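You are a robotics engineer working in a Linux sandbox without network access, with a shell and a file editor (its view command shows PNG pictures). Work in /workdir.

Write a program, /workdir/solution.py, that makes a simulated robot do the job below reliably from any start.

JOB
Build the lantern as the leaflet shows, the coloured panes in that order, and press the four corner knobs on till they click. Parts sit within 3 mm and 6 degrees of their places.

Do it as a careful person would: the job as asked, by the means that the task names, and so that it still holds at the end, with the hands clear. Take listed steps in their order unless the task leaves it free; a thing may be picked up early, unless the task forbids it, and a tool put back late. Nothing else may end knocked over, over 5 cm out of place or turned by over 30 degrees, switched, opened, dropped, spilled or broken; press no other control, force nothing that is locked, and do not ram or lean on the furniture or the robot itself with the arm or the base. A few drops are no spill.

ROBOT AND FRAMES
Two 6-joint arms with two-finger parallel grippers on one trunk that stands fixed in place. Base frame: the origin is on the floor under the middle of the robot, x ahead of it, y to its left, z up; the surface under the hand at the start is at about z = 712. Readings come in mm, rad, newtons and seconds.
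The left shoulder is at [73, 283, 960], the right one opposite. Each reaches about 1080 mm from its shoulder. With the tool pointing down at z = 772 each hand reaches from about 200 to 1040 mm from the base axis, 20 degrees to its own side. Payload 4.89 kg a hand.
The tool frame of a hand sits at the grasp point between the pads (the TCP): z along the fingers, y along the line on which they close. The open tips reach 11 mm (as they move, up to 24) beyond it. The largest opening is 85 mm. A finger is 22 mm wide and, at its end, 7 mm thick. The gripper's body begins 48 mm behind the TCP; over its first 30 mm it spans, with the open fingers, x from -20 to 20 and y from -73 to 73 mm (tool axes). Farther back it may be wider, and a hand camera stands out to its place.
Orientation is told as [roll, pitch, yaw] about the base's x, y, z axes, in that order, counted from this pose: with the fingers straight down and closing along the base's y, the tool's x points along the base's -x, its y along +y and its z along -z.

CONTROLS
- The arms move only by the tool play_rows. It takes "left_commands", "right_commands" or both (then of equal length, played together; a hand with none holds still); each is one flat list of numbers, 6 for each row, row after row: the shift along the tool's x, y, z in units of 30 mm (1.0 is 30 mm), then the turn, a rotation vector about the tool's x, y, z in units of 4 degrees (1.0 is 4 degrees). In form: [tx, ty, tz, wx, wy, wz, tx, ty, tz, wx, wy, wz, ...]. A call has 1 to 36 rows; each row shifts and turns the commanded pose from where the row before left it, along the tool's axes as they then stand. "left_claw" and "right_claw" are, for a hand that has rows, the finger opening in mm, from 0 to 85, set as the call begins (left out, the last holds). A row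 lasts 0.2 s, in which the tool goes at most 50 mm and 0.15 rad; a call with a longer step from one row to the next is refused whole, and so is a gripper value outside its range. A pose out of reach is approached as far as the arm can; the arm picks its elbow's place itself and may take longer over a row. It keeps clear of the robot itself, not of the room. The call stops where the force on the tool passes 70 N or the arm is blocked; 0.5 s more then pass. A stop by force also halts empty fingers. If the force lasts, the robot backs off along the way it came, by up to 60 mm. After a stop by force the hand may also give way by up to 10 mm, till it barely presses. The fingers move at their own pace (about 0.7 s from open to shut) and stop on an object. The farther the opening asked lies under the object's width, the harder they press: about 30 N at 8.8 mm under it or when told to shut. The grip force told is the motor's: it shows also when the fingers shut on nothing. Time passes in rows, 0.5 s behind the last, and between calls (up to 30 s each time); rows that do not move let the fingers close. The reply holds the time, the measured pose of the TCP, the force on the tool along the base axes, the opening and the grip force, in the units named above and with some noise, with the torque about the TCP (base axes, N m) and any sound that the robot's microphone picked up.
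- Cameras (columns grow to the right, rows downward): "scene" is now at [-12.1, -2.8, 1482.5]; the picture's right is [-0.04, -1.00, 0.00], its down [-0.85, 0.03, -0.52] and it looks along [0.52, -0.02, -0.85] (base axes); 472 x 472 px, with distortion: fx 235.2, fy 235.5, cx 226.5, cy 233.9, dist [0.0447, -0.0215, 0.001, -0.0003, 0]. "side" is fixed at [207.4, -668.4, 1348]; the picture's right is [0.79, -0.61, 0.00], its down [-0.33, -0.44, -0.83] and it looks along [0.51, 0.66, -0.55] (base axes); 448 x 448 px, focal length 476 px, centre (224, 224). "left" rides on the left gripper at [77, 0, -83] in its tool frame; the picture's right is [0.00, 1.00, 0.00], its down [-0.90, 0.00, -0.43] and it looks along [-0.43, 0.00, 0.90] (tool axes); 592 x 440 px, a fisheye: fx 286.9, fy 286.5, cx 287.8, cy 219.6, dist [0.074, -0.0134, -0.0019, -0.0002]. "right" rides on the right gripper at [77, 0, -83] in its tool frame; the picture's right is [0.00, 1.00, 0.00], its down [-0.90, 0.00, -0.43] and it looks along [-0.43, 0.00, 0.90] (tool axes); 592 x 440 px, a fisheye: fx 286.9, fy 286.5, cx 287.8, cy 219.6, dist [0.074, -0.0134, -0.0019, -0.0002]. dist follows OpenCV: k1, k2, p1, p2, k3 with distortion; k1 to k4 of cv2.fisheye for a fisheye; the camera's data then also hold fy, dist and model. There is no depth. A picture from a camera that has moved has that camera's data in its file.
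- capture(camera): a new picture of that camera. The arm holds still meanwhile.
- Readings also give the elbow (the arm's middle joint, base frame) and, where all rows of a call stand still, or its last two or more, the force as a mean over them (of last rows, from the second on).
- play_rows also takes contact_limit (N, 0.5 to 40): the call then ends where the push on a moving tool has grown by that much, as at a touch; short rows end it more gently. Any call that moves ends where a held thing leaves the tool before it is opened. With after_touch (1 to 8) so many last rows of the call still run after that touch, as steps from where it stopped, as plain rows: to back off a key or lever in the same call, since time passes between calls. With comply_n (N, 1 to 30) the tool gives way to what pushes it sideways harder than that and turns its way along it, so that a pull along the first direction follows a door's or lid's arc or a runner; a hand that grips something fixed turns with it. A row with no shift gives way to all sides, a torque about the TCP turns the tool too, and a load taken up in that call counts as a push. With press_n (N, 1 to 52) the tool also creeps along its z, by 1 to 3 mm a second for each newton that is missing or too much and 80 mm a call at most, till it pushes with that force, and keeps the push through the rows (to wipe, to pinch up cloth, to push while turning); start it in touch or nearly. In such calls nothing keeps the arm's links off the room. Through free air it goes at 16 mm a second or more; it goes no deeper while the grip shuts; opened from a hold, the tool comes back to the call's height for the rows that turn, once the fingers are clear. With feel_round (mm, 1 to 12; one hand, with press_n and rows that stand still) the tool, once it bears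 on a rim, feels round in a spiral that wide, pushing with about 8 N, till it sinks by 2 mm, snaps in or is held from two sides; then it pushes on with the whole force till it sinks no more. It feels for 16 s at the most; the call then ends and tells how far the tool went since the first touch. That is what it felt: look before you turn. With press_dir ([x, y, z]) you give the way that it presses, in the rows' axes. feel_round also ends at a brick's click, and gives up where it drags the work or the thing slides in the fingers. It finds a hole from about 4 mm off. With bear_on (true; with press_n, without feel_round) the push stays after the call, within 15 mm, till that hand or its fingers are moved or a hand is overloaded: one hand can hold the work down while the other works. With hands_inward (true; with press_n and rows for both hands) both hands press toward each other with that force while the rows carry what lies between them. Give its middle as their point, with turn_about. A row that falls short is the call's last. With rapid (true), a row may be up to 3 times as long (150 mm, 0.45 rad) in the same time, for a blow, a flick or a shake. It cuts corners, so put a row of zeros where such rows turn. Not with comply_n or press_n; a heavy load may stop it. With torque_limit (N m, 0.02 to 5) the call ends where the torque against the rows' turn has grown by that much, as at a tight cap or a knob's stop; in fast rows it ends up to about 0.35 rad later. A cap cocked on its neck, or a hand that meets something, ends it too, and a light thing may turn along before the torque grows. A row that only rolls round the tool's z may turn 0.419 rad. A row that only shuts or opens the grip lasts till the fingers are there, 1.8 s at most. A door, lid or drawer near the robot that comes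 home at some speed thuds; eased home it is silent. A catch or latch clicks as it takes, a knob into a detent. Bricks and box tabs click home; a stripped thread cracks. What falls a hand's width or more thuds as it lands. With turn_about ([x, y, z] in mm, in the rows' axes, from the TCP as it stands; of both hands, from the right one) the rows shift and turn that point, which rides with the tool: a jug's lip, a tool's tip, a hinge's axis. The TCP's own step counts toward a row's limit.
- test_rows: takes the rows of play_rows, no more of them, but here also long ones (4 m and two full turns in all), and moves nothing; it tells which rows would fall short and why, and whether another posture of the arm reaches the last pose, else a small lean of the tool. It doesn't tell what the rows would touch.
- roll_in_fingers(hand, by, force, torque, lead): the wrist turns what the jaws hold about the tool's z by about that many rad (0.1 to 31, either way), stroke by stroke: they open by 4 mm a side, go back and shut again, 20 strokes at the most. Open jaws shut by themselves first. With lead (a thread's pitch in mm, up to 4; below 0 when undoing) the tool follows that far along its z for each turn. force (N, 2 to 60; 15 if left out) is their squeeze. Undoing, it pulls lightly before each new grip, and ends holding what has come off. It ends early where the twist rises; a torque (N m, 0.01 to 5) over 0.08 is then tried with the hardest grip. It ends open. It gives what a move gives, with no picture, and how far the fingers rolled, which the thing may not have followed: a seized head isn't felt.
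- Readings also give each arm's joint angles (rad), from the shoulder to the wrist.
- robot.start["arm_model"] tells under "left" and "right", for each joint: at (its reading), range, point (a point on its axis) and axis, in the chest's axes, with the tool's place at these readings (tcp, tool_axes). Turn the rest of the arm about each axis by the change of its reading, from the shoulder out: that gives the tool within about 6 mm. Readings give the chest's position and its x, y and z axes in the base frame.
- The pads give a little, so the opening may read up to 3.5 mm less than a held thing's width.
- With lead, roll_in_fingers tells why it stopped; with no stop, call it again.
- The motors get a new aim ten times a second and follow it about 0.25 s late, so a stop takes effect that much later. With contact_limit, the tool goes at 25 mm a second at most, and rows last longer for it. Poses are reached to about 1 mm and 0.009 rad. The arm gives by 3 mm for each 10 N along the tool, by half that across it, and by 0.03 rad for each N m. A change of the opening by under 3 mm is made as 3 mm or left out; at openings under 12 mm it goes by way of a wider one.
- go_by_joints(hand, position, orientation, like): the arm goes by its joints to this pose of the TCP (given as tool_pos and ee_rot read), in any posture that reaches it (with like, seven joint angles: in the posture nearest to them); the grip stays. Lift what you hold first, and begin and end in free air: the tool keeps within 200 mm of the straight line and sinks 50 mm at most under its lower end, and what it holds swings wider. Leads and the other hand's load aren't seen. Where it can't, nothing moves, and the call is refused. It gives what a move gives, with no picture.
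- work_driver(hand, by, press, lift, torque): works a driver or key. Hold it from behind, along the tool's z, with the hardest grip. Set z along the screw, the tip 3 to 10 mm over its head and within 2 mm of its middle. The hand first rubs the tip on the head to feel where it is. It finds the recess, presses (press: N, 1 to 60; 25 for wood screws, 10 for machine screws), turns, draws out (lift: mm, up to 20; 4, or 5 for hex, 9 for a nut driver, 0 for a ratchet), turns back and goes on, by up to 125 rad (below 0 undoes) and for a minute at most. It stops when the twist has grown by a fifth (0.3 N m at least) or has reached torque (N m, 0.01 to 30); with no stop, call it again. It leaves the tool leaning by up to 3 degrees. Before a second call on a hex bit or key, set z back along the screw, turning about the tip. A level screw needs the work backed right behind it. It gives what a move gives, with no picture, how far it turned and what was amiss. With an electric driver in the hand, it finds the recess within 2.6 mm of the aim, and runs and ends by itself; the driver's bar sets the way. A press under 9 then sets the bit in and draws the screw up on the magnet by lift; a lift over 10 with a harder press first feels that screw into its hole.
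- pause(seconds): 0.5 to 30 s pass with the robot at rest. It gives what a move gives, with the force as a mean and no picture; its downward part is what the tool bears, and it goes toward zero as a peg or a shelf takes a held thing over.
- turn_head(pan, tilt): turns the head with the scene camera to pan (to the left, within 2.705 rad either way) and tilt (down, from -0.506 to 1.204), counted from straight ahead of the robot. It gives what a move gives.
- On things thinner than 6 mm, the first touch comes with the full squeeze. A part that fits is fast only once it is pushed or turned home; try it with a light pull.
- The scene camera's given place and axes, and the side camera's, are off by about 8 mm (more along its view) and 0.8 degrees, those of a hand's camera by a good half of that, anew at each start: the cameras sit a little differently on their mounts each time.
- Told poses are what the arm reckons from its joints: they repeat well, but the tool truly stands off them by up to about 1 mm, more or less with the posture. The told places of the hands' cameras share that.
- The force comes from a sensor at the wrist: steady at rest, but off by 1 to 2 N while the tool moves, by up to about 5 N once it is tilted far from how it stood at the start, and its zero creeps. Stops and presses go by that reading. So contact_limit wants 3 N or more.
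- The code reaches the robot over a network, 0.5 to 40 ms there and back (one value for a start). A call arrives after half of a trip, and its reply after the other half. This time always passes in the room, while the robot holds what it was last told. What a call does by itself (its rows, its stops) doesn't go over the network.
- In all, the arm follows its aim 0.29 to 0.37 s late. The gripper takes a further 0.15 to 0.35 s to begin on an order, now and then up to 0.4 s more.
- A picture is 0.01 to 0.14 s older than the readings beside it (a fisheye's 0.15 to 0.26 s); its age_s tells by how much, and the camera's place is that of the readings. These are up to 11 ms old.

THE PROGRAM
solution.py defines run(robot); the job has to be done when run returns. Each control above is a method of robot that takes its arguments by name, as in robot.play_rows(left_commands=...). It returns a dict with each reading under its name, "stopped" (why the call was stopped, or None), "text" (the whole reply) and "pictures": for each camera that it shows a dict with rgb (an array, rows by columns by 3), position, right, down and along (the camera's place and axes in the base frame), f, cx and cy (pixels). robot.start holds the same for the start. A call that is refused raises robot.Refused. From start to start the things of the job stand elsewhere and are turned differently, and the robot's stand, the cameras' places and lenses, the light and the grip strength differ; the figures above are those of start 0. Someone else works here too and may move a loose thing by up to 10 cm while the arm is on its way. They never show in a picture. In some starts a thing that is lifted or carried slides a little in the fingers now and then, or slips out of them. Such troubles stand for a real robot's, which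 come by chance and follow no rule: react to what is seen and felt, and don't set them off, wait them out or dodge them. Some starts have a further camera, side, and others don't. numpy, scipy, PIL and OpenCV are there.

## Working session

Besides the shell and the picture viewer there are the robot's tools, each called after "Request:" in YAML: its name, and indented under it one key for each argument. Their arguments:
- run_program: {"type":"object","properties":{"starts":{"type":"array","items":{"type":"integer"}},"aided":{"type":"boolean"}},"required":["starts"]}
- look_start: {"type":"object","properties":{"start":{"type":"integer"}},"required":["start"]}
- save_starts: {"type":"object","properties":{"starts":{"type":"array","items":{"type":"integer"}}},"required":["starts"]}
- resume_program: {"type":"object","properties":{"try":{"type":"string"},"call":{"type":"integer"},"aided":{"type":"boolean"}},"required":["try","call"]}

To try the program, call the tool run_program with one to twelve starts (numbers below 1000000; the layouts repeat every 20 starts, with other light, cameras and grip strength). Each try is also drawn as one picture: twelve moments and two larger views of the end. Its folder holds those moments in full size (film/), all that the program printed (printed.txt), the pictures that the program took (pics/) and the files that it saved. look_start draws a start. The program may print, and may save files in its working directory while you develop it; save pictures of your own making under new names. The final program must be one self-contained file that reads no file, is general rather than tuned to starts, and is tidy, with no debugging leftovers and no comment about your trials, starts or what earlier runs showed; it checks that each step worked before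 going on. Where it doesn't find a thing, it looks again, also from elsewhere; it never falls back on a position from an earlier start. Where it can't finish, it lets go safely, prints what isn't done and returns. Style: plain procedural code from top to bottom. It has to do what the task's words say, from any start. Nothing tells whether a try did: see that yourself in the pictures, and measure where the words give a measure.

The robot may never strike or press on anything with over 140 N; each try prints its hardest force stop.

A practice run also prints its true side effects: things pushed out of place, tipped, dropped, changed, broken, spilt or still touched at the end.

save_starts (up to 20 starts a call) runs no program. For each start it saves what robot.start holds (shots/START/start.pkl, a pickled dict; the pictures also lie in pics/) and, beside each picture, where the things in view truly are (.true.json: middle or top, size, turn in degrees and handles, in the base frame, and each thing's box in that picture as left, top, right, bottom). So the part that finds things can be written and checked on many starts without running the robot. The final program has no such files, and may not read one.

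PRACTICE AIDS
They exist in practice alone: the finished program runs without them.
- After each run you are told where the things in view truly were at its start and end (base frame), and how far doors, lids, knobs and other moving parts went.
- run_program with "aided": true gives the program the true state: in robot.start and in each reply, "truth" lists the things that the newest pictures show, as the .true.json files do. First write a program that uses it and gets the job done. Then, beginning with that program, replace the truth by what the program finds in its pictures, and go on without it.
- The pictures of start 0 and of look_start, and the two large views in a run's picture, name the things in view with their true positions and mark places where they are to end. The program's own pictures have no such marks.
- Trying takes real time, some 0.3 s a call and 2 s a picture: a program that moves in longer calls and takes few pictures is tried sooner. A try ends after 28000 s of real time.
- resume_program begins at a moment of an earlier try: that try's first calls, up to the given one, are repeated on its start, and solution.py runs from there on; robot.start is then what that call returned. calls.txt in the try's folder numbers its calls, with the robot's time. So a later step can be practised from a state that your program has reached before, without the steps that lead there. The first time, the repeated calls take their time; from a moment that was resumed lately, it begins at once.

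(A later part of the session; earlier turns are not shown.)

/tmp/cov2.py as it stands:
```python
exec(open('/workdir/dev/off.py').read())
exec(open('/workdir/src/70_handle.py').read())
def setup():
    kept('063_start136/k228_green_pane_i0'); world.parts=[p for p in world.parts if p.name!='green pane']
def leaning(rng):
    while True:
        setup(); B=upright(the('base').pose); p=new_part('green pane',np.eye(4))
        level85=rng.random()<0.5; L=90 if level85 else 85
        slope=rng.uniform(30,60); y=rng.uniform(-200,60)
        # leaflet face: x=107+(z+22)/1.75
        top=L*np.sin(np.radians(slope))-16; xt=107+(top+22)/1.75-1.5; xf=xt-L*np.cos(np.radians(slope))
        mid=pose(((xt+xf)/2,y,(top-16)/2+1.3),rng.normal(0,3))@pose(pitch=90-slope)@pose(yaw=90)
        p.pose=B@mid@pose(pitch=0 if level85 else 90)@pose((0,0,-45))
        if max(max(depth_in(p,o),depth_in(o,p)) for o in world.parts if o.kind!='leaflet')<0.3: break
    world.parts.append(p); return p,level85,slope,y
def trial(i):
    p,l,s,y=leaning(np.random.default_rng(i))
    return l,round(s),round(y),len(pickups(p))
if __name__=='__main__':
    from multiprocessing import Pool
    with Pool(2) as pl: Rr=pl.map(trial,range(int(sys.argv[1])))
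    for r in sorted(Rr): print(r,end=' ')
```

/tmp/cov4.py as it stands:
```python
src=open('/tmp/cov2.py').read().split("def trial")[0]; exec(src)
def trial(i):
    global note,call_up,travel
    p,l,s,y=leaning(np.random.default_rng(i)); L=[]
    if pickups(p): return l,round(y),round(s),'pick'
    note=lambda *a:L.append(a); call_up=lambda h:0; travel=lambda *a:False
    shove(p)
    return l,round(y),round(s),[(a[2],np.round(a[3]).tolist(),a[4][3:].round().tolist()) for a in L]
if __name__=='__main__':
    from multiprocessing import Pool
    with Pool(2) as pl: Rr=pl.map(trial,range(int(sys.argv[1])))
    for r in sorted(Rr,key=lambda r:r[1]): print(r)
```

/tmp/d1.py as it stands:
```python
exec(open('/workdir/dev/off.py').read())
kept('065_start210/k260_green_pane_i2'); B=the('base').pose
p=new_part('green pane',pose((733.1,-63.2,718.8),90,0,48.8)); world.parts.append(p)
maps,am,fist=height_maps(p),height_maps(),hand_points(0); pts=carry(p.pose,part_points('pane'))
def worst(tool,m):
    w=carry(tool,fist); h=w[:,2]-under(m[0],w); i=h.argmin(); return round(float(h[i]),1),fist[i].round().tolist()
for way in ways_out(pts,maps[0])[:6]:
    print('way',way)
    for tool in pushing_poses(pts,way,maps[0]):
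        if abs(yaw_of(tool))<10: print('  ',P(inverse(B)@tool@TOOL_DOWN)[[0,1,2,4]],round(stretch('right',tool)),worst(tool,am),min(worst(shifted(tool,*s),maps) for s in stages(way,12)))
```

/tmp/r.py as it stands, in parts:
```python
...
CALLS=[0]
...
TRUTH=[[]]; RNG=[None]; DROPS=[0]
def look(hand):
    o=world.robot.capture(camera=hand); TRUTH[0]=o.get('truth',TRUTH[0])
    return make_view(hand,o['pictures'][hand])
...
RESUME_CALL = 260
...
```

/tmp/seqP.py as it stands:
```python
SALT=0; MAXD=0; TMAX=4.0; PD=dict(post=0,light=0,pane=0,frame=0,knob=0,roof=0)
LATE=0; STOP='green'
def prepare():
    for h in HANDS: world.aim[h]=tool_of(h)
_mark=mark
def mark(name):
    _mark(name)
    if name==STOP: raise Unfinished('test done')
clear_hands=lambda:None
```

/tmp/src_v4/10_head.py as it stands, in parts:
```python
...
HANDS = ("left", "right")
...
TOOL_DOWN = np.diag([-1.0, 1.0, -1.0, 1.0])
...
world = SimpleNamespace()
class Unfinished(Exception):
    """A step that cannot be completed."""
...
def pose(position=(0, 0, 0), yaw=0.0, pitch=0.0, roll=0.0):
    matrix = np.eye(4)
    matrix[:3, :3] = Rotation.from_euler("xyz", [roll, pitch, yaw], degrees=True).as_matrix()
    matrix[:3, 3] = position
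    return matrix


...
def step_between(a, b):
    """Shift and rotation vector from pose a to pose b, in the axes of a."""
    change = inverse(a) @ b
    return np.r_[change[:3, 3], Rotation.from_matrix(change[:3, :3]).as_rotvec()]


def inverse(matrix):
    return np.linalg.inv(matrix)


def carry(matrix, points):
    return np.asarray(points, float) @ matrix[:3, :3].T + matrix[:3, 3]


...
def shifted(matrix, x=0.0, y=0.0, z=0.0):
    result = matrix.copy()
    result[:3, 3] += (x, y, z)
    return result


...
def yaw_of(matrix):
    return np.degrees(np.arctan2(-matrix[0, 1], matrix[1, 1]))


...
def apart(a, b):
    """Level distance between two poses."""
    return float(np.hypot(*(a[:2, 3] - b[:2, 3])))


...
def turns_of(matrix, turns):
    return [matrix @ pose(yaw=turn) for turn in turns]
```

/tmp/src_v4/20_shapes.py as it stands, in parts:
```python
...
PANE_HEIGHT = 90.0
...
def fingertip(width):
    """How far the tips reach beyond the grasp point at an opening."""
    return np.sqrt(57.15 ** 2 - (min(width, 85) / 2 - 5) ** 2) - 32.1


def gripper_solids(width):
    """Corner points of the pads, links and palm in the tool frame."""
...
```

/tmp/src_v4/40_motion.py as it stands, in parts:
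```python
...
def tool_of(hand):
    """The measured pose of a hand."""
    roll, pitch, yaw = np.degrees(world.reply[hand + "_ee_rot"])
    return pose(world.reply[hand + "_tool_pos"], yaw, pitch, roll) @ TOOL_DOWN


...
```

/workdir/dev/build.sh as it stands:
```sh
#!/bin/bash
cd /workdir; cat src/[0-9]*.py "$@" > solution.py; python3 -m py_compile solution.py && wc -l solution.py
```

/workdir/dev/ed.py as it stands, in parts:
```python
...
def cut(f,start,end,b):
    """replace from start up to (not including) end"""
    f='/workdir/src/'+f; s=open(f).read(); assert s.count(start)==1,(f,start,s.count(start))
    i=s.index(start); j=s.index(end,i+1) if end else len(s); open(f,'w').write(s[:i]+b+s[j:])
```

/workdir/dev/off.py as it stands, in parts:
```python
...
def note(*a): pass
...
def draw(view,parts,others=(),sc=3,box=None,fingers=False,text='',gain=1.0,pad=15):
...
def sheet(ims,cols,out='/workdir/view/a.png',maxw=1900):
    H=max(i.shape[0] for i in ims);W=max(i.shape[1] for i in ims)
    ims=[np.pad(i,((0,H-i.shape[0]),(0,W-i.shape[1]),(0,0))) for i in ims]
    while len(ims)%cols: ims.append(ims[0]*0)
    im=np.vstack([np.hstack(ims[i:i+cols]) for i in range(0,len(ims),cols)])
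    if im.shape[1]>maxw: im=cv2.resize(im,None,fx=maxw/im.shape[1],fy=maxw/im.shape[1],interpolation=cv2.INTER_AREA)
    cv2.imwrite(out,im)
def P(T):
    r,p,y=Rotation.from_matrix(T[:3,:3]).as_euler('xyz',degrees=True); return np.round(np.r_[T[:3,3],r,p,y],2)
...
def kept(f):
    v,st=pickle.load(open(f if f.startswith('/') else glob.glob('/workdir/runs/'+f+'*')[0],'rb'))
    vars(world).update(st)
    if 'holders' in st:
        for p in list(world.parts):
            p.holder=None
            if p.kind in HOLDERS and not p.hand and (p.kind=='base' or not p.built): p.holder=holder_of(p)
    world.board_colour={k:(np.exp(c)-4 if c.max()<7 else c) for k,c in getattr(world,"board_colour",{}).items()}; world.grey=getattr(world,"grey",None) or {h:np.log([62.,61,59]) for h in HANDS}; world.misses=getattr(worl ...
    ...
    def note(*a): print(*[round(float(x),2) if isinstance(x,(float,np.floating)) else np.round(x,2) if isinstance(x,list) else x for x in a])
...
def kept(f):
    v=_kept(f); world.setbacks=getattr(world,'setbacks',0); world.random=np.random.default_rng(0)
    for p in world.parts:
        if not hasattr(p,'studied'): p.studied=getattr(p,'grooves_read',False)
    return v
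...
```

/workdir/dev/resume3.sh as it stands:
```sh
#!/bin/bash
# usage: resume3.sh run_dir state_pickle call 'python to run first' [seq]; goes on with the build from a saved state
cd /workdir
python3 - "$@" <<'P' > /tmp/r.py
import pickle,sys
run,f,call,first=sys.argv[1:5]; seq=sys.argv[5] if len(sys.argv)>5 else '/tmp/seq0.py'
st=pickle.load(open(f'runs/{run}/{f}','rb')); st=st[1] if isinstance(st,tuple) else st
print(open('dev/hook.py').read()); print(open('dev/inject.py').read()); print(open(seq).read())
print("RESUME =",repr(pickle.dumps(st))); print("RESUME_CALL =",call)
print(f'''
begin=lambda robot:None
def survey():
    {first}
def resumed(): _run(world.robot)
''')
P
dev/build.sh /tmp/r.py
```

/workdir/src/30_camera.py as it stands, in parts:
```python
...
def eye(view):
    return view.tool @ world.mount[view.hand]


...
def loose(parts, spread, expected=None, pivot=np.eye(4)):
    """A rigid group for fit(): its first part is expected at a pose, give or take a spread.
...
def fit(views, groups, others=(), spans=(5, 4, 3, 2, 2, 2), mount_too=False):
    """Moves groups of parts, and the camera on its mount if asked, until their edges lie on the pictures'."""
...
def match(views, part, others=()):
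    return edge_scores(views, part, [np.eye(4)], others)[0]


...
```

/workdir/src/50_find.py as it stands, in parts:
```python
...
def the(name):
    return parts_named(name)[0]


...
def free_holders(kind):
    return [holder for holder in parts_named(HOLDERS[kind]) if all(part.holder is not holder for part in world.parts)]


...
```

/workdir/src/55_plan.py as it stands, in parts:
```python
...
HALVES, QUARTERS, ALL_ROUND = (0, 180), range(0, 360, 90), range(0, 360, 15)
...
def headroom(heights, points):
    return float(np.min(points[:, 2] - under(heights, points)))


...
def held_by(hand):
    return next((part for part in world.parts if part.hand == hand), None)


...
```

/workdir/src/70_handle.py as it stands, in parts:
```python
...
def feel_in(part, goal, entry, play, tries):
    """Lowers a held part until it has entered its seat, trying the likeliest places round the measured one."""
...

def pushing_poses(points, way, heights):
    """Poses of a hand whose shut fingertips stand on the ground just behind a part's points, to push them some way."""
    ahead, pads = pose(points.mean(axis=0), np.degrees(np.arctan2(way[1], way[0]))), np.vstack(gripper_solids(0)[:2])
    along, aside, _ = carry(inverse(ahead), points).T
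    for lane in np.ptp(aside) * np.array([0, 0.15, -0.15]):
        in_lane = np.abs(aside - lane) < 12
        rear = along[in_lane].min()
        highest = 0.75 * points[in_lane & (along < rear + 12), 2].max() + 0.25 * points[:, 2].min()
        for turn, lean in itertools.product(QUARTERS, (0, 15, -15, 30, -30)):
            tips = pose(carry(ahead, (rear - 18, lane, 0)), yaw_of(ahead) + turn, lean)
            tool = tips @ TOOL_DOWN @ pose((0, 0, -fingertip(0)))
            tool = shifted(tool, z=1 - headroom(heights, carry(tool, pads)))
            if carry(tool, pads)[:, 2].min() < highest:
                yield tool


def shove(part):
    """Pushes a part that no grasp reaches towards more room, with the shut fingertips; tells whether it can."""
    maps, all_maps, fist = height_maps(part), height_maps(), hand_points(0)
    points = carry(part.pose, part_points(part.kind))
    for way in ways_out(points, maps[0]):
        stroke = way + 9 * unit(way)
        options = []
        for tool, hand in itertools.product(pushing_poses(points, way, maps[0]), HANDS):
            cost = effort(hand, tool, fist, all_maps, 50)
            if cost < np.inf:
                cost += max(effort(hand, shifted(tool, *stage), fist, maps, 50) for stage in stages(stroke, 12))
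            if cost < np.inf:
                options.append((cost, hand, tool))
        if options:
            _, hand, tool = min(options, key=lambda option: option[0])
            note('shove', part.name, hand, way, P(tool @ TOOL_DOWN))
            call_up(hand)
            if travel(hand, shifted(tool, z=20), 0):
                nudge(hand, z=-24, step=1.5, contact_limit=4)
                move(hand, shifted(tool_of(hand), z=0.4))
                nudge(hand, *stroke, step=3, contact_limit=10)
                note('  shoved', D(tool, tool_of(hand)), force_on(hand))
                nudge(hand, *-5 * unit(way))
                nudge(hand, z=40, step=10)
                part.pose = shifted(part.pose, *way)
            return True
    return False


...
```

```bash
cd /workdir; cat > /tmp/e6.py <<'P'
exec(open('/workdir/dev/ed.py').read())
cut('70_handle.py','def pushing_poses(points, way, heights):','def shove(part):','''def pushing_poses(points, way, heights):
    """Poses of a hand whose shut fingertips stand on the ground just behind a part's points, to push them some way."""
    ahead, pads = pose(points.mean(axis=0), np.degrees(np.arctan2(way[1], way[0]))), np.vstack(gripper_solids(0)[:2])
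    along, aside, _ = carry(inverse(ahead), points).T
    for lane in np.ptp(aside) * np.array([0, 0.08, -0.08, 0.16, -0.16]):
        in_lane = np.abs(aside - lane) < 12
        rear = along[in_lane].min()
        top = points[in_lane & (along < rear + 12), 2].max()
        for turn, lean in itertools.product(QUARTERS, (0, 8, -8, 16, -16, 30, -30)):
            tips = pose(carry(ahead, (rear - 18, lane, 0)), yaw_of(ahead) + turn, lean)
            tool = tips @ TOOL_DOWN @ pose((0, 0, -fingertip(0)))
            tool = shifted(tool, z=1 - headroom(heights, carry(tool, pads)))
            if top - carry(tool, pads)[:, 2].min() > min(4, np.ptp(points[:, 2]) / 4):
                yield tool


''')
P
python3 /tmp/e6.py; sed -i 's/slope=rng.uniform(30,60)/slope=rng.uniform(32,55)/' /tmp/cov2.py; time python3 /tmp/cov4.py 40 | cut -c1-70 | paste - - ; python3 /tmp/d1.py | head -12
```

```text
(False, -197, 50, [('right', [0.0, -66.0, -0.0], [0.0, 0.0, 0.0])])	(False, -163, 54, [('right', [0.0, -101.0, -0.0], [-0.0, -16.0, 0.0])]
(False, -161, 50, [('right', [0.0, -102.0, -0.0], [0.0, 0.0, 0.0])])	(True, -152, 50, [('right', [0.0, -111.0, -0.0], [-0.0, -8.0, 0.0])])
(True, -151, 54, [('right', [0.0, -112.0, -0.0], [0.0, 0.0, 0.0])])	(False, -148, 52, [('right', [0.0, -116.0, -0.0], [0.0, 0.0, 0.0])])
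(True, -137, 52, [('right', [-0.0, -55.0, 0.0], [0.0, 0.0, -0.0])])	(True, -129, 53, [('right', [-0.0, -55.0, 0.0], [0.0, -8.0, -0.0])])
(True, -127, 49, [('right', [-0.0, -15.0, 0.0], [0.0, 0.0, -0.0])])	(True, -117, 55, [('right', [-0.0, -55.0, 0.0], [0.0, -16.0, -0.0])])
(False, -115, 52, [('right', [-0.0, -55.0, 0.0], [0.0, 0.0, -0.0])])	(False, -110, 51, [('right', [-0.0, -55.0, 0.0], [0.0, -8.0, -0.0])])
(False, -96, 47, [('right', [0.0, -62.0, -0.0], [0.0, 0.0, 0.0])])	(True, -89, 41, 'pick')
(True, -75, 42, 'pick')	(False, -66, 51, [('right', [1.0, -197.0, -0.0], [0.0, 0.0, 0.0])])
(True, -65, 44, [('right', [-0.0, -15.0, 0.0], [0.0, 0.0, -0.0])])	(True, -51, 41, [('right', [-0.0, -15.0, 0.0], [0.0, 0.0, -0.0])])
(False, -47, 39, [('right', [-0.0, -15.0, 0.0], [0.0, 0.0, -0.0])])	(True, -44, 43, [('right', [-0.0, -15.0, 0.0], [0.0, 0.0, -0.0])])
(False, -43, 39, [('right', [0.0, 15.0, 0.0], [0.0, 0.0, -0.0])])	(False, -42, 53, [('right', [-0.0, -30.0, 0.0], [0.0, 0.0, -0.0])])
(False, -35, 45, [('right', [0.0, 30.0, 0.0], [0.0, 0.0, -0.0])])	(False, -34, 42, [('right', [-1.0, 195.0, 0.0], [0.0, 0.0, 0.0])])
(False, -23, 40, [('right', [-0.0, -15.0, 0.0], [0.0, 0.0, -0.0])])	(False, -15, 46, [('left', [-6.0, -14.0, 0.0], [0.0, -30.0, -22.0])])
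(False, -2, 45, [('right', [0.0, 30.0, 0.0], [0.0, 0.0, -0.0])])	(True, -1, 37, 'pick')
(False, -1, 52, [('right', [0.0, 55.0, 0.0], [0.0, 0.0, -0.0])])	(False, 2, 53, [('right', [-1.0, 160.0, 0.0], [0.0, 0.0, 0.0])])
(False, 11, 52, [('right', [-0.0, -30.0, 0.0], [0.0, 0.0, -0.0])])	(True, 12, 39, 'pick')
(True, 15, 54, [('right', [0.0, 30.0, 0.0], [0.0, -8.0, -0.0])])	(True, 21, 55, [('right', [-0.0, -30.0, 0.0], [0.0, -16.0, -0.0])])
(True, 32, 41, [('right', [-0.0, -15.0, 0.0], [0.0, 0.0, -0.0])])	(True, 36, 45, [('right', [-0.0, -55.0, 0.0], [0.0, 0.0, -0.0])])
(True, 43, 43, [('right', [-0.0, 119.0, 0.0], [0.0, -16.0, 0.0])])	(False, 51, 54, [('right', [1.0, -209.0, -0.0], [-0.0, -16.0, 0.0])])
(False, 54, 44, [('right', [0.0, 30.0, 0.0], [0.0, 0.0, -0.0])])	(True, 55, 42, [('right', [-0.0, -55.0, 0.0], [0.0, 0.0, -0.0])])
way [ -0.19 123.2    0.  ]
   [110.75 -23.54  41.61   0.14] 657 (1.0, [-11.0, 7.0, 25.0]) (0.7, [-11.0, 7.0, 25.0])
   [114.21 -23.56  42.89   8.14] 694 (-8.7, [-58.0, 19.0, -78.0]) (-9.1, [-58.0, 19.0, -78.0])
   [107.29 -23.53  39.84  -7.86] 622 (1.0, [-11.0, 7.0, 25.0]) (0.7, [-11.0, 7.0, 25.0])
   [117.6  -23.57  43.66  16.14] 732 (-42.6, [-58.0, 19.0, -78.0]) (-42.9, [-58.0, 2.0, -78.0])
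   [103.9  -23.52  37.63 -15.86] 590 (0.2, [14.0, 19.0, -14.0]) (-6.6, [41.0, -17.0, -78.0])
   [123.17 -23.59  43.22  30.14] 797 (-456.0, [-41.0, 0.0, -218.0]) (-456.0, [-41.0, 0.0, -218.0])
   [ 98.31 -23.51  29.31 -29.86] 545 (-39.0, [20.0, -23.0, -57.0]) (-42.5, [99.0, -17.0, -78.0])
   [105.14 -23.52  31.12   0.14] 651 (-3.3, [-9.0, 17.0, -13.0]) (0.7, [-11.0, 7.0, 25.0])
   [108.6  -23.53  32.4    8.14] 688 (-12.2, [-58.0, 19.0, -78.0]) (-12.6, [-58.0, 19.0, -78.0])
   [101.68 -23.51  29.36  -7.86] 616 (-6.5, [9.0, 17.0, -13.0]) (-7.7, [46.0, -17.0, -78.0])
   [111.99 -23.55  33.17  16.14] 725 (-42.6, [-58.0, 19.0, -78.0]) (-43.0, [-58.0, 19.0, -78.0])
real	0m12.877s
user	0m23.704s
sys	0m0.689s
Traceback (most recent call last):
  File "/tmp/d1.py", line 10, in <module>
    if abs(yaw_of(tool))<10: print('  ',P(inverse(B)@tool@TOOL_DOWN)[[0,1,2,4]],round(stretch('right',tool)),worst(tool,am),min(worst(shifted(tool,*s),maps) for s in stages(way,12)))
                             ~~~~~^^^^^^^^^^^^^^^^^^^^^^^^^^^^^^^^^^^^^^^^^^^^^^^^^^^^^^^^^^^^^^^^^^^^^^^^^^^^^^^^^^^^^^^^^^^^^^^^^^^^^^^^^^^^^^^^^^^^^^^^^^^^^^^^^^^^^^^^^^^^^^^^^^^^
BrokenPipeError: [Errno 32] Broken pipe
```

```bash
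cd /workdir; cat >> /tmp/seqP.py <<'P'
_inspect=inspect
def inspect(*a,**k):
    if CALLS[0]>RESUME_CALL+260: raise Unfinished('test too long')
    _inspect(*a,**k)
P
dev/resume3.sh 065_start210 k260_green_pane_i2.pkl 260 'prepare(); inspect("green pane", pose((765,-63,750)))' /tmp/seqP.py
```

```text
2322 solution.py
```

Request:
resume_program:
  try: "065_start210"
  call: 260
  aided: true

```text
start 210: the program ran to its end; ended at 1025 s after 285 calls; force stops 0; side effects: none; picture: runs/068_start210/film.png
truly, at the start (base frame, mm): grooved lantern post middle [725.0, 230.0, 778.0], turned -90.0 degrees; grooved lantern post middle [725.0, 160.0, 778.0], turned -90.0 degrees; grooved lantern post middle [650.0, 230.0, 778.0], turned 0.0 degrees; grooved lantern post middle [650.0, 160.0, 778.0], turned 0.0 degrees; red resin pane middle [729.0, -405.0, 763.0], turned -90.0 degrees; yellow resin pane middle [659.0, -270.0, 763.0], turned -90.0 degrees; green resin pane middle [729.0, -270.0, 763.0], turned -90.0 degrees; blue resin pane middle [659.0, -405.0, 763.0], turned -90.0 degrees; battery tea light middle [594.0, 197.0, 736.0], turned -60.0 degrees; lantern top frame middle [540.0, -270.0, 730.0], turned -90.0 degrees; copper lantern roof middle [466.0, -445.0, 743.0], turned 46.0 degrees; corner knob middle [461.0, 100.0, 722.0], turned 133.0 degrees; corner knob middle [513.0, -39.0, 728.0], turned 179.0 degrees; corner knob middle [620.0, 67.0, 728.0], turned 45.0 degrees; corner knob middle [483.0, 37.0, 728.0], turned 45.0 degrees; felt pen middle [963.0, 186.0, 1010.0], turned -100.0 degrees
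truly, at the end (base frame, mm): grooved lantern post middle [608.0, -147.0, 782.0], turned -180.0 degrees; grooved lantern post middle [702.0, -147.0, 782.0], turned -90.0 degrees; grooved lantern post middle [702.0, -53.0, 782.0], turned 0.0 degrees; grooved lantern post middle [608.0, -53.0, 782.0], turned 90.0 degrees; red resin pane middle [728.0, -405.0, 763.0], turned -90.0 degrees; yellow resin pane middle [658.0, -270.0, 763.0], turned -90.0 degrees; green resin pane middle [523.0, 199.0, 719.0], turned -2.0 degrees; blue resin pane middle [656.0, -53.0, 779.0], turned -180.0 degrees; battery tea light middle [655.0, -100.0, 747.0], turned -102.0 degrees; lantern top frame middle [540.0, -270.0, 730.0], turned -90.0 degrees; copper lantern roof middle [465.0, -445.0, 743.0], turned 45.0 degrees; corner knob middle [461.0, 100.0, 722.0], turned 133.0 degrees; corner knob middle [513.0, -39.0, 728.0], turned 179.0 degrees; corner knob middle [620.0, 67.0, 728.0], turned 45.0 degrees; corner knob middle [483.0, 37.0, 728.0], turned 45.0 degrees; left desk unit top drawer middle [434.0, 483.0, 603.0], slid to 0.0 (shut 0.0, open 313.0)
truly, parts that move: left desk unit top drawer slides from 0 (shut) to 313 (open) mm: 0 at the start, 0 to 0 on the way, 0 at the end
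Stopped: test too long
Not built in: 1 x frame, 1 x green pane, 1 x yellow pane, 1 x red pane, 1 x roof, 4 x knob
```

```bash
cd /workdir; grep -v "stray\|straddle\|lantern\|tilt\|AGAIN" runs/068_start210/log.txt | cut -c1-170 | head -60
```

```text
[266] found green pane 0.61 [734.2 -63.5 717.9  46.2  -1.   91. ]
[266] MARK survey t 488.9 cpu 25
[266] NOWAY green pane [734.2 -63.5 717.9  46.2  -1.   91. ]
[266] shove green pane right [ 0. 55.  0.] [ 777.7 -124.   791.4    0.     0.    -0. ]
[271]   shoved [-1.11 63.58  3.73 -0.11  0.17 -0.11] [-0.3 -0.2 -0.1]
[283] found green pane 0.69 [728.9 -17.  718.3  48.5   0.1  95.5]
[283] TRUE green pane [762.0, -14.0, 749.0] 95.0 132 EST [762.46 -13.73 748.17]
[283] take green pane right 18.4 [744.7 -15.5 736.9  -0.1   5.    5.5] -> [ 657.1 -405.2  742.1    0.   -43.5   -0.1]
[286]  loose green pane [0.92, 0.84] [728.8 -17.4 718.6  48.5  -0.4  96.1] 48.49
[289]  loose green pane [0.91, 0.83] [728.6 -17.5 719.1  49.    0.4  95.5] 49.05
[297]  gripped 85.4 32.3 [-0.64 -0.34  2.47] -0.31 3.64
[302]  held green pane 0.6 [0.51, 0.6] [-0.13  0.12  3.89 -0.86 -3.31  0.87]
[304]  held green pane 0.78 [0.55, 0.78] [-1.2  -0.02  5.25 -1.8  -0.26  2.59]
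[308]   probe [0 1] [0.34 0.29 0.96] [-1.1 -2.5  2.4] [-0.07 -0.02  0.25]
[311]   probe [-1 -1] [-0.86 -1.26  0.76] [-0.5 -2.3  2.6] [-0.06 -0.1   0.33]
[314]   probe [1 1] [-0.06 -0.45  0.86] [-0.6 -3.1  2.2] [-0.06 -0.1   0.38]
[317]   probe [-1  0] [-0.66 -0.36  0.96] [-0.9 -2.7  2.1] [-0.06 -0.1   0.33]
[320]   probe [2 0] [ 1.25 -0.74  0.66] [-0.7 -2.4  2.1] [-0.07  0.07  0.29]
[326]  held green pane 0.91 [0.91, 0.82] [-1.3  -0.03  5.17 -1.81 -0.23  2.68]
[328]  held green pane 0.87 [0.87, 0.78] [-1.26 -0.02  5.16 -1.79 -0.21  2.76]
[332]   probe [-1  1] [-0.85  0.95  0.54] [-0.4 -2.   2. ] [-0.19 -0.24 -0.07]
[335]   probe [ 1 -1] [ 0.68 -0.42  0.82] [-0.5 -2.4  2.5] [-0.04  0.14 -0.02]
[338]   probe [-1  0] [-0.22 -0.5   0.82] [-0.7 -1.8  2.4] [-0.04  0.1   0.02]
[341]   probe [1 1] [0.88 0.31 0.65] [-0.4 -2.2  1.7] [-0.25 -0.12  0.04]
[344]   probe [-1  0] [-0.01 -0.26  0.59] [-0.7 -2.1  1.9] [ 0.16 -0.22 -0.07]
[347]   probe [-1  0] [-1.21  0.04  0.69] [-0.4 -2.2  2.5] [ 0.16 -0.22 -0.07]
[350]   probe [3 0] [ 2.37 -0.84  0.39] [-0.5 -2.   2.3] [ 0.2  -0.01  0.02]
[353]   probe [0 1] [2.46 0.2  0.69] [-0.3 -2.   2.6] [ 0.2  -0.09  0.04]
[356]   probe [-5  0] [-2.08  0.42  0.63] [-0.4 -1.9  2.3] [-0.13 -0.32  0.12]
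[359]   probe [2 0] [-0.18 -0.1   0.71] [-0.3 -1.7  2.7] [0.08 0.11 0.02]
[362]   probe [1 1] [0.88 0.71 0.82] [-0.7 -2.4  2.5] [-0.03  0.06 -0.06]
[365]   probe [-3 -1] [-2.03 -0.69  0.72] [-0.8 -2.5  2.7] [-0.02 -0.11  0.04]
[368]   probe [3 0] [ 0.97 -0.33  0.75] [-0.9 -1.8  1.6] [-0.24 -0.24  0.04]
[371]   probe [-4  1] [-2.99  0.35  0.56] [-0.8 -2.2  2.3] [-0.32  0.   -0.02]
[374]   probe [3 0] [-0.09 -0.11  0.6 ] [-0.4 -2.   2. ] [ 0.11 -0.47  0.11]
[377]   probe [-1 -1] [-0.43 -1.02  0.82] [-0.8 -2.2  2.9] [-0.02 -0.23  0.16]
[383]  held green pane 0.76 [0.76, 0.68] [-1.18  0.06  5.22 -1.69 -0.25  2.61]
[385]   down [ 0.13 -0.67  1.61] [1.7 0.1 1.2] 49.09
[394] found green pane 0.77 [799.9  -9.8 776.3 127.4  -3.9 -86.4]
[394] TRUE green pane [763.0, -14.0, 750.0] 93.0 128 EST [764.31 -13.94 749.09]
[394] take green pane right 18.3 [745.4 -15.8 739.1  -3.9   5.    3.3] -> [ 655.2 -405.7  740.9    0.1  -47.6   -0. ]
[397]  loose green pane [0.97, 0.89] [799.3 -10.1 777.3 127.8  -4.1 -86.7] 127.69
[400]  loose green pane [0.95, 0.87] [799.  -10.  777.7 128.2  -3.6 -86.4] 128.15
[408]  gripped 85.4 32.4 [-0.85 -0.49  3.17] -0.25 0.89
[413]  held green pane 0.48 [0.36, 0.48] [-3.19 -0.33  8.48 -0.22 -8.83  0.65]
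[415]  held green pane 0.55 [0.55, 0.52] [-3.17 -0.3   8.64 -0.28 -8.83  0.7 ]
[419]   probe [-1  1] [-1.48  1.46  1.33] [-0.7 -1.9  2.1] [ 0.11  0.12 -0.3 ]
[422]   probe [ 0 -1] [-0.68  0.31  1.33] [-0.5 -2.4  2.4] [ 0.11  0.16 -0.27]
[425]   probe [1 0] [0.19 0.59 0.96] [-1.2 -2.4  2.5] [ 0.23  0.43 -0.28]
[427]   probe [0 0] [0.02 0.36 1.03] [-0.7 -2.3  1.7] [ 0.11  0.12 -0.3 ]
[430]   probe [1 0] [1.12 0.27 0.93] [-0.9 -2.4  3.1] [ 0.12  0.21 -0.35]
[436]  held green pane 0.57 [0.57, 0.53] [-3.16 -0.33  8.62 -0.21 -8.78  0.68]
[438]  held green pane 0.55 [0.55, 0.53] [-3.12 -0.28  8.69 -0.22 -8.8   0.67]
[442]   probe [-1  0] [-0.54  0.87  0.9 ] [-1.  -2.1  2.5] [ 0.08  0.36 -0.07]
[444]   probe [0 0] [-0.59  0.65  0.96] [-0.7 -2.5  1.7] [-0.15  0.28  0.08]
[447]   probe [ 1 -1] [-0.02 -0.53  0.98] [-0.8 -1.9  2. ] [-0.03  0.27 -0.03]
[450]   probe [1 1] [1.28 0.37 0.88] [-0.6 -2.1  2.9] [-0.03  0.27 -0.03]
[453]   probe [-1  0] [0.06 0.78 0.9 ] [-1.  -2.3  2.1] [0.09 0.58 0.05]
[456]   probe [-2 -1] [-1.19 -0.73  1.06] [-0.8 -2.3  1.9] [-0.15  0.28 -0.03]
[459]   probe [2 0] [ 0.8  -1.05  0.86] [-0.6 -2.1  2.3] [-0.15  0.37  0.04]
```

```bash
cd /workdir; cat > /tmp/seqY.py <<'P'
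SALT=0; MAXD=0; TMAX=4.0; PD=dict(post=0,light=0,pane=0,frame=0,knob=0,roof=0)
LATE=0
def dump(tag):
    v=look('right'); T=TRUTH[0]; T=T.get('things',T) if isinstance(T,dict) else T
    for t in T:
        if 'green' in t['name']: note(tag,{k:t[k] for k in t if k not in('box','name')})
    return v
def prepare():
    for h in HANDS: world.aim[h]=tool_of(h)
    part=the('green pane'); rack=min(free_holders('pane'),key=lambda r:apart(r.pose,tool_of('right')))
    now=tool_of('right')@part.pose
    seats=turns_of(np.eye(4), HALVES) + turns_of(pose((0, 0, PANE_HEIGHT), roll=180), HALVES)
    goal=min((rack.pose@s for s in seats),key=lambda g:np.linalg.norm(step_between(g,now)[3:]))
    note('goal',P(goal),'held',P(now),'centre',carry(now,(0,0,45))); dump('start')
    for yaw in (-1.3,1.3,-2.6,2.6):
        g=pose(goal[:3,3],yaw)@pose(-goal[:3,3])@goal
        note('YAW',yaw)
        if feel_in(part,g,18,0.7,3): note('IN',yaw); dump('in'); break
    raise Unfinished('test')
clear_hands=lambda:None
P
dev/resume3.sh 068_start210 k328_green_pane_a.pkl 329 'prepare()' /tmp/seqY.py; cat > /tmp/v1.py <<'P'
exec(open('/workdir/dev/off.py').read())
ims=[]
for k in ('068_start210/k328_green_pane_a','068_start210/k438_green_pane_a','066_start210/k330_green_pane_a'):
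    v=kept(k); p=held_by(v.hand); r=min(free_holders('pane'),key=lambda r:apart(r.pose,v.tool))
    ims.append(draw(v,[p,r],world.parts,sc=2.5,pad=8)); a=p.pose; s0=match([v],p)
    for _ in range(3): fit([v],[loose([p],(3,3,3,4,4,4),None,pose((0,0,45)))],spans=(4,3,2,2,2))
    print(k,round(s0,2),round(match([v],p),2),P(v.tool@a),P(v.tool@p.pose),P(r.pose))
sheet(ims,3)
P
python3 /tmp/v1.py
```

```text
2329 solution.py
068_start210/k328_green_pane_a 0.87 0.86 [ 659.06 -405.44  747.85   -0.03   -0.12   90.  ] [ 658.93 -405.24  747.89    0.15    0.06   88.75] [ 659.36 -405.06  717.04    0.     -0.04   89.98]
068_start210/k438_green_pane_a 0.55 0.72 [ 658.7  -404.69  838.1   179.9    -0.01  -89.84] [ 660.32 -404.01  838.33  177.47    0.5   -97.09] [ 659.23 -405.13  716.73    0.     -0.05   90.1 ]
066_start210/k330_green_pane_a 0.87 0.88 [ 659.95 -405.43  747.83   -0.05   -0.05   90.21] [ 660.31 -405.39  747.76   -0.62   -0.37   91.37] [ 659.38 -405.33  716.73   -0.03    0.01   90.01]
```

Request:
resume_program:
  try: "068_start210"
  call: 69
  aided: true

```text
start 210: the program ran to its end; ended at 184 s after 15 calls; force stops 0; side effects: none; picture: runs/069_start210/film.png
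truly, at the start (base frame, mm): grooved lantern post middle [725.0, 230.0, 778.0], turned -90.0 degrees; grooved lantern post middle [725.0, 160.0, 778.0], turned -90.0 degrees; grooved lantern post middle [650.0, 230.0, 778.0], turned 0.0 degrees; grooved lantern post middle [650.0, 160.0, 778.0], turned 0.0 degrees; red resin pane middle [729.0, -405.0, 763.0], turned -90.0 degrees; yellow resin pane middle [659.0, -270.0, 763.0], turned -90.0 degrees; green resin pane middle [729.0, -270.0, 763.0], turned -90.0 degrees; blue resin pane middle [659.0, -405.0, 763.0], turned -90.0 degrees; battery tea light middle [594.0, 197.0, 736.0], turned -60.0 degrees; lantern top frame middle [540.0, -270.0, 730.0], turned -90.0 degrees; copper lantern roof middle [466.0, -445.0, 743.0], turned 46.0 degrees; corner knob middle [461.0, 100.0, 722.0], turned 133.0 degrees; corner knob middle [513.0, -39.0, 728.0], turned 179.0 degrees; corner knob middle [620.0, 67.0, 728.0], turned 45.0 degrees; corner knob middle [483.0, 37.0, 728.0], turned 45.0 degrees; felt pen middle [963.0, 186.0, 1010.0], turned -100.0 degrees
truly, at the end (base frame, mm): grooved lantern post middle [726.0, 231.0, 778.0], turned -90.0 degrees; grooved lantern post middle [726.0, 161.0, 778.0], turned -90.0 degrees; grooved lantern post middle [651.0, 230.0, 778.0], turned 1.0 degrees; grooved lantern post middle [651.0, 160.0, 778.0], turned 0.0 degrees; red resin pane middle [735.0, -404.0, 763.0], turned -90.0 degrees; yellow resin pane middle [664.0, -270.0, 763.0], turned -90.0 degrees; green resin pane middle [733.0, -269.0, 763.0], turned -90.0 degrees; blue resin pane middle [668.0, -405.0, 763.0], turned -90.0 degrees; battery tea light middle [595.0, 197.0, 736.0], turned -60.0 degrees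; lantern top frame middle [544.0, -271.0, 730.0], turned -90.0 degrees; copper lantern roof middle [471.0, -446.0, 743.0], turned 46.0 degrees; corner knob middle [461.0, 100.0, 722.0], turned 133.0 degrees; corner knob middle [516.0, -40.0, 728.0], turned 180.0 degrees; corner knob middle [622.0, 67.0, 728.0], turned 45.0 degrees; corner knob middle [485.0, 36.0, 728.0], turned 45.0 degrees; lantern base middle [658.0, -100.0, 726.0], turned -90.0 degrees
Stopped: test
Not built in: 1 x frame, 1 x green pane, 1 x yellow pane, 1 x red pane, 1 x roof, 4 x knob
```

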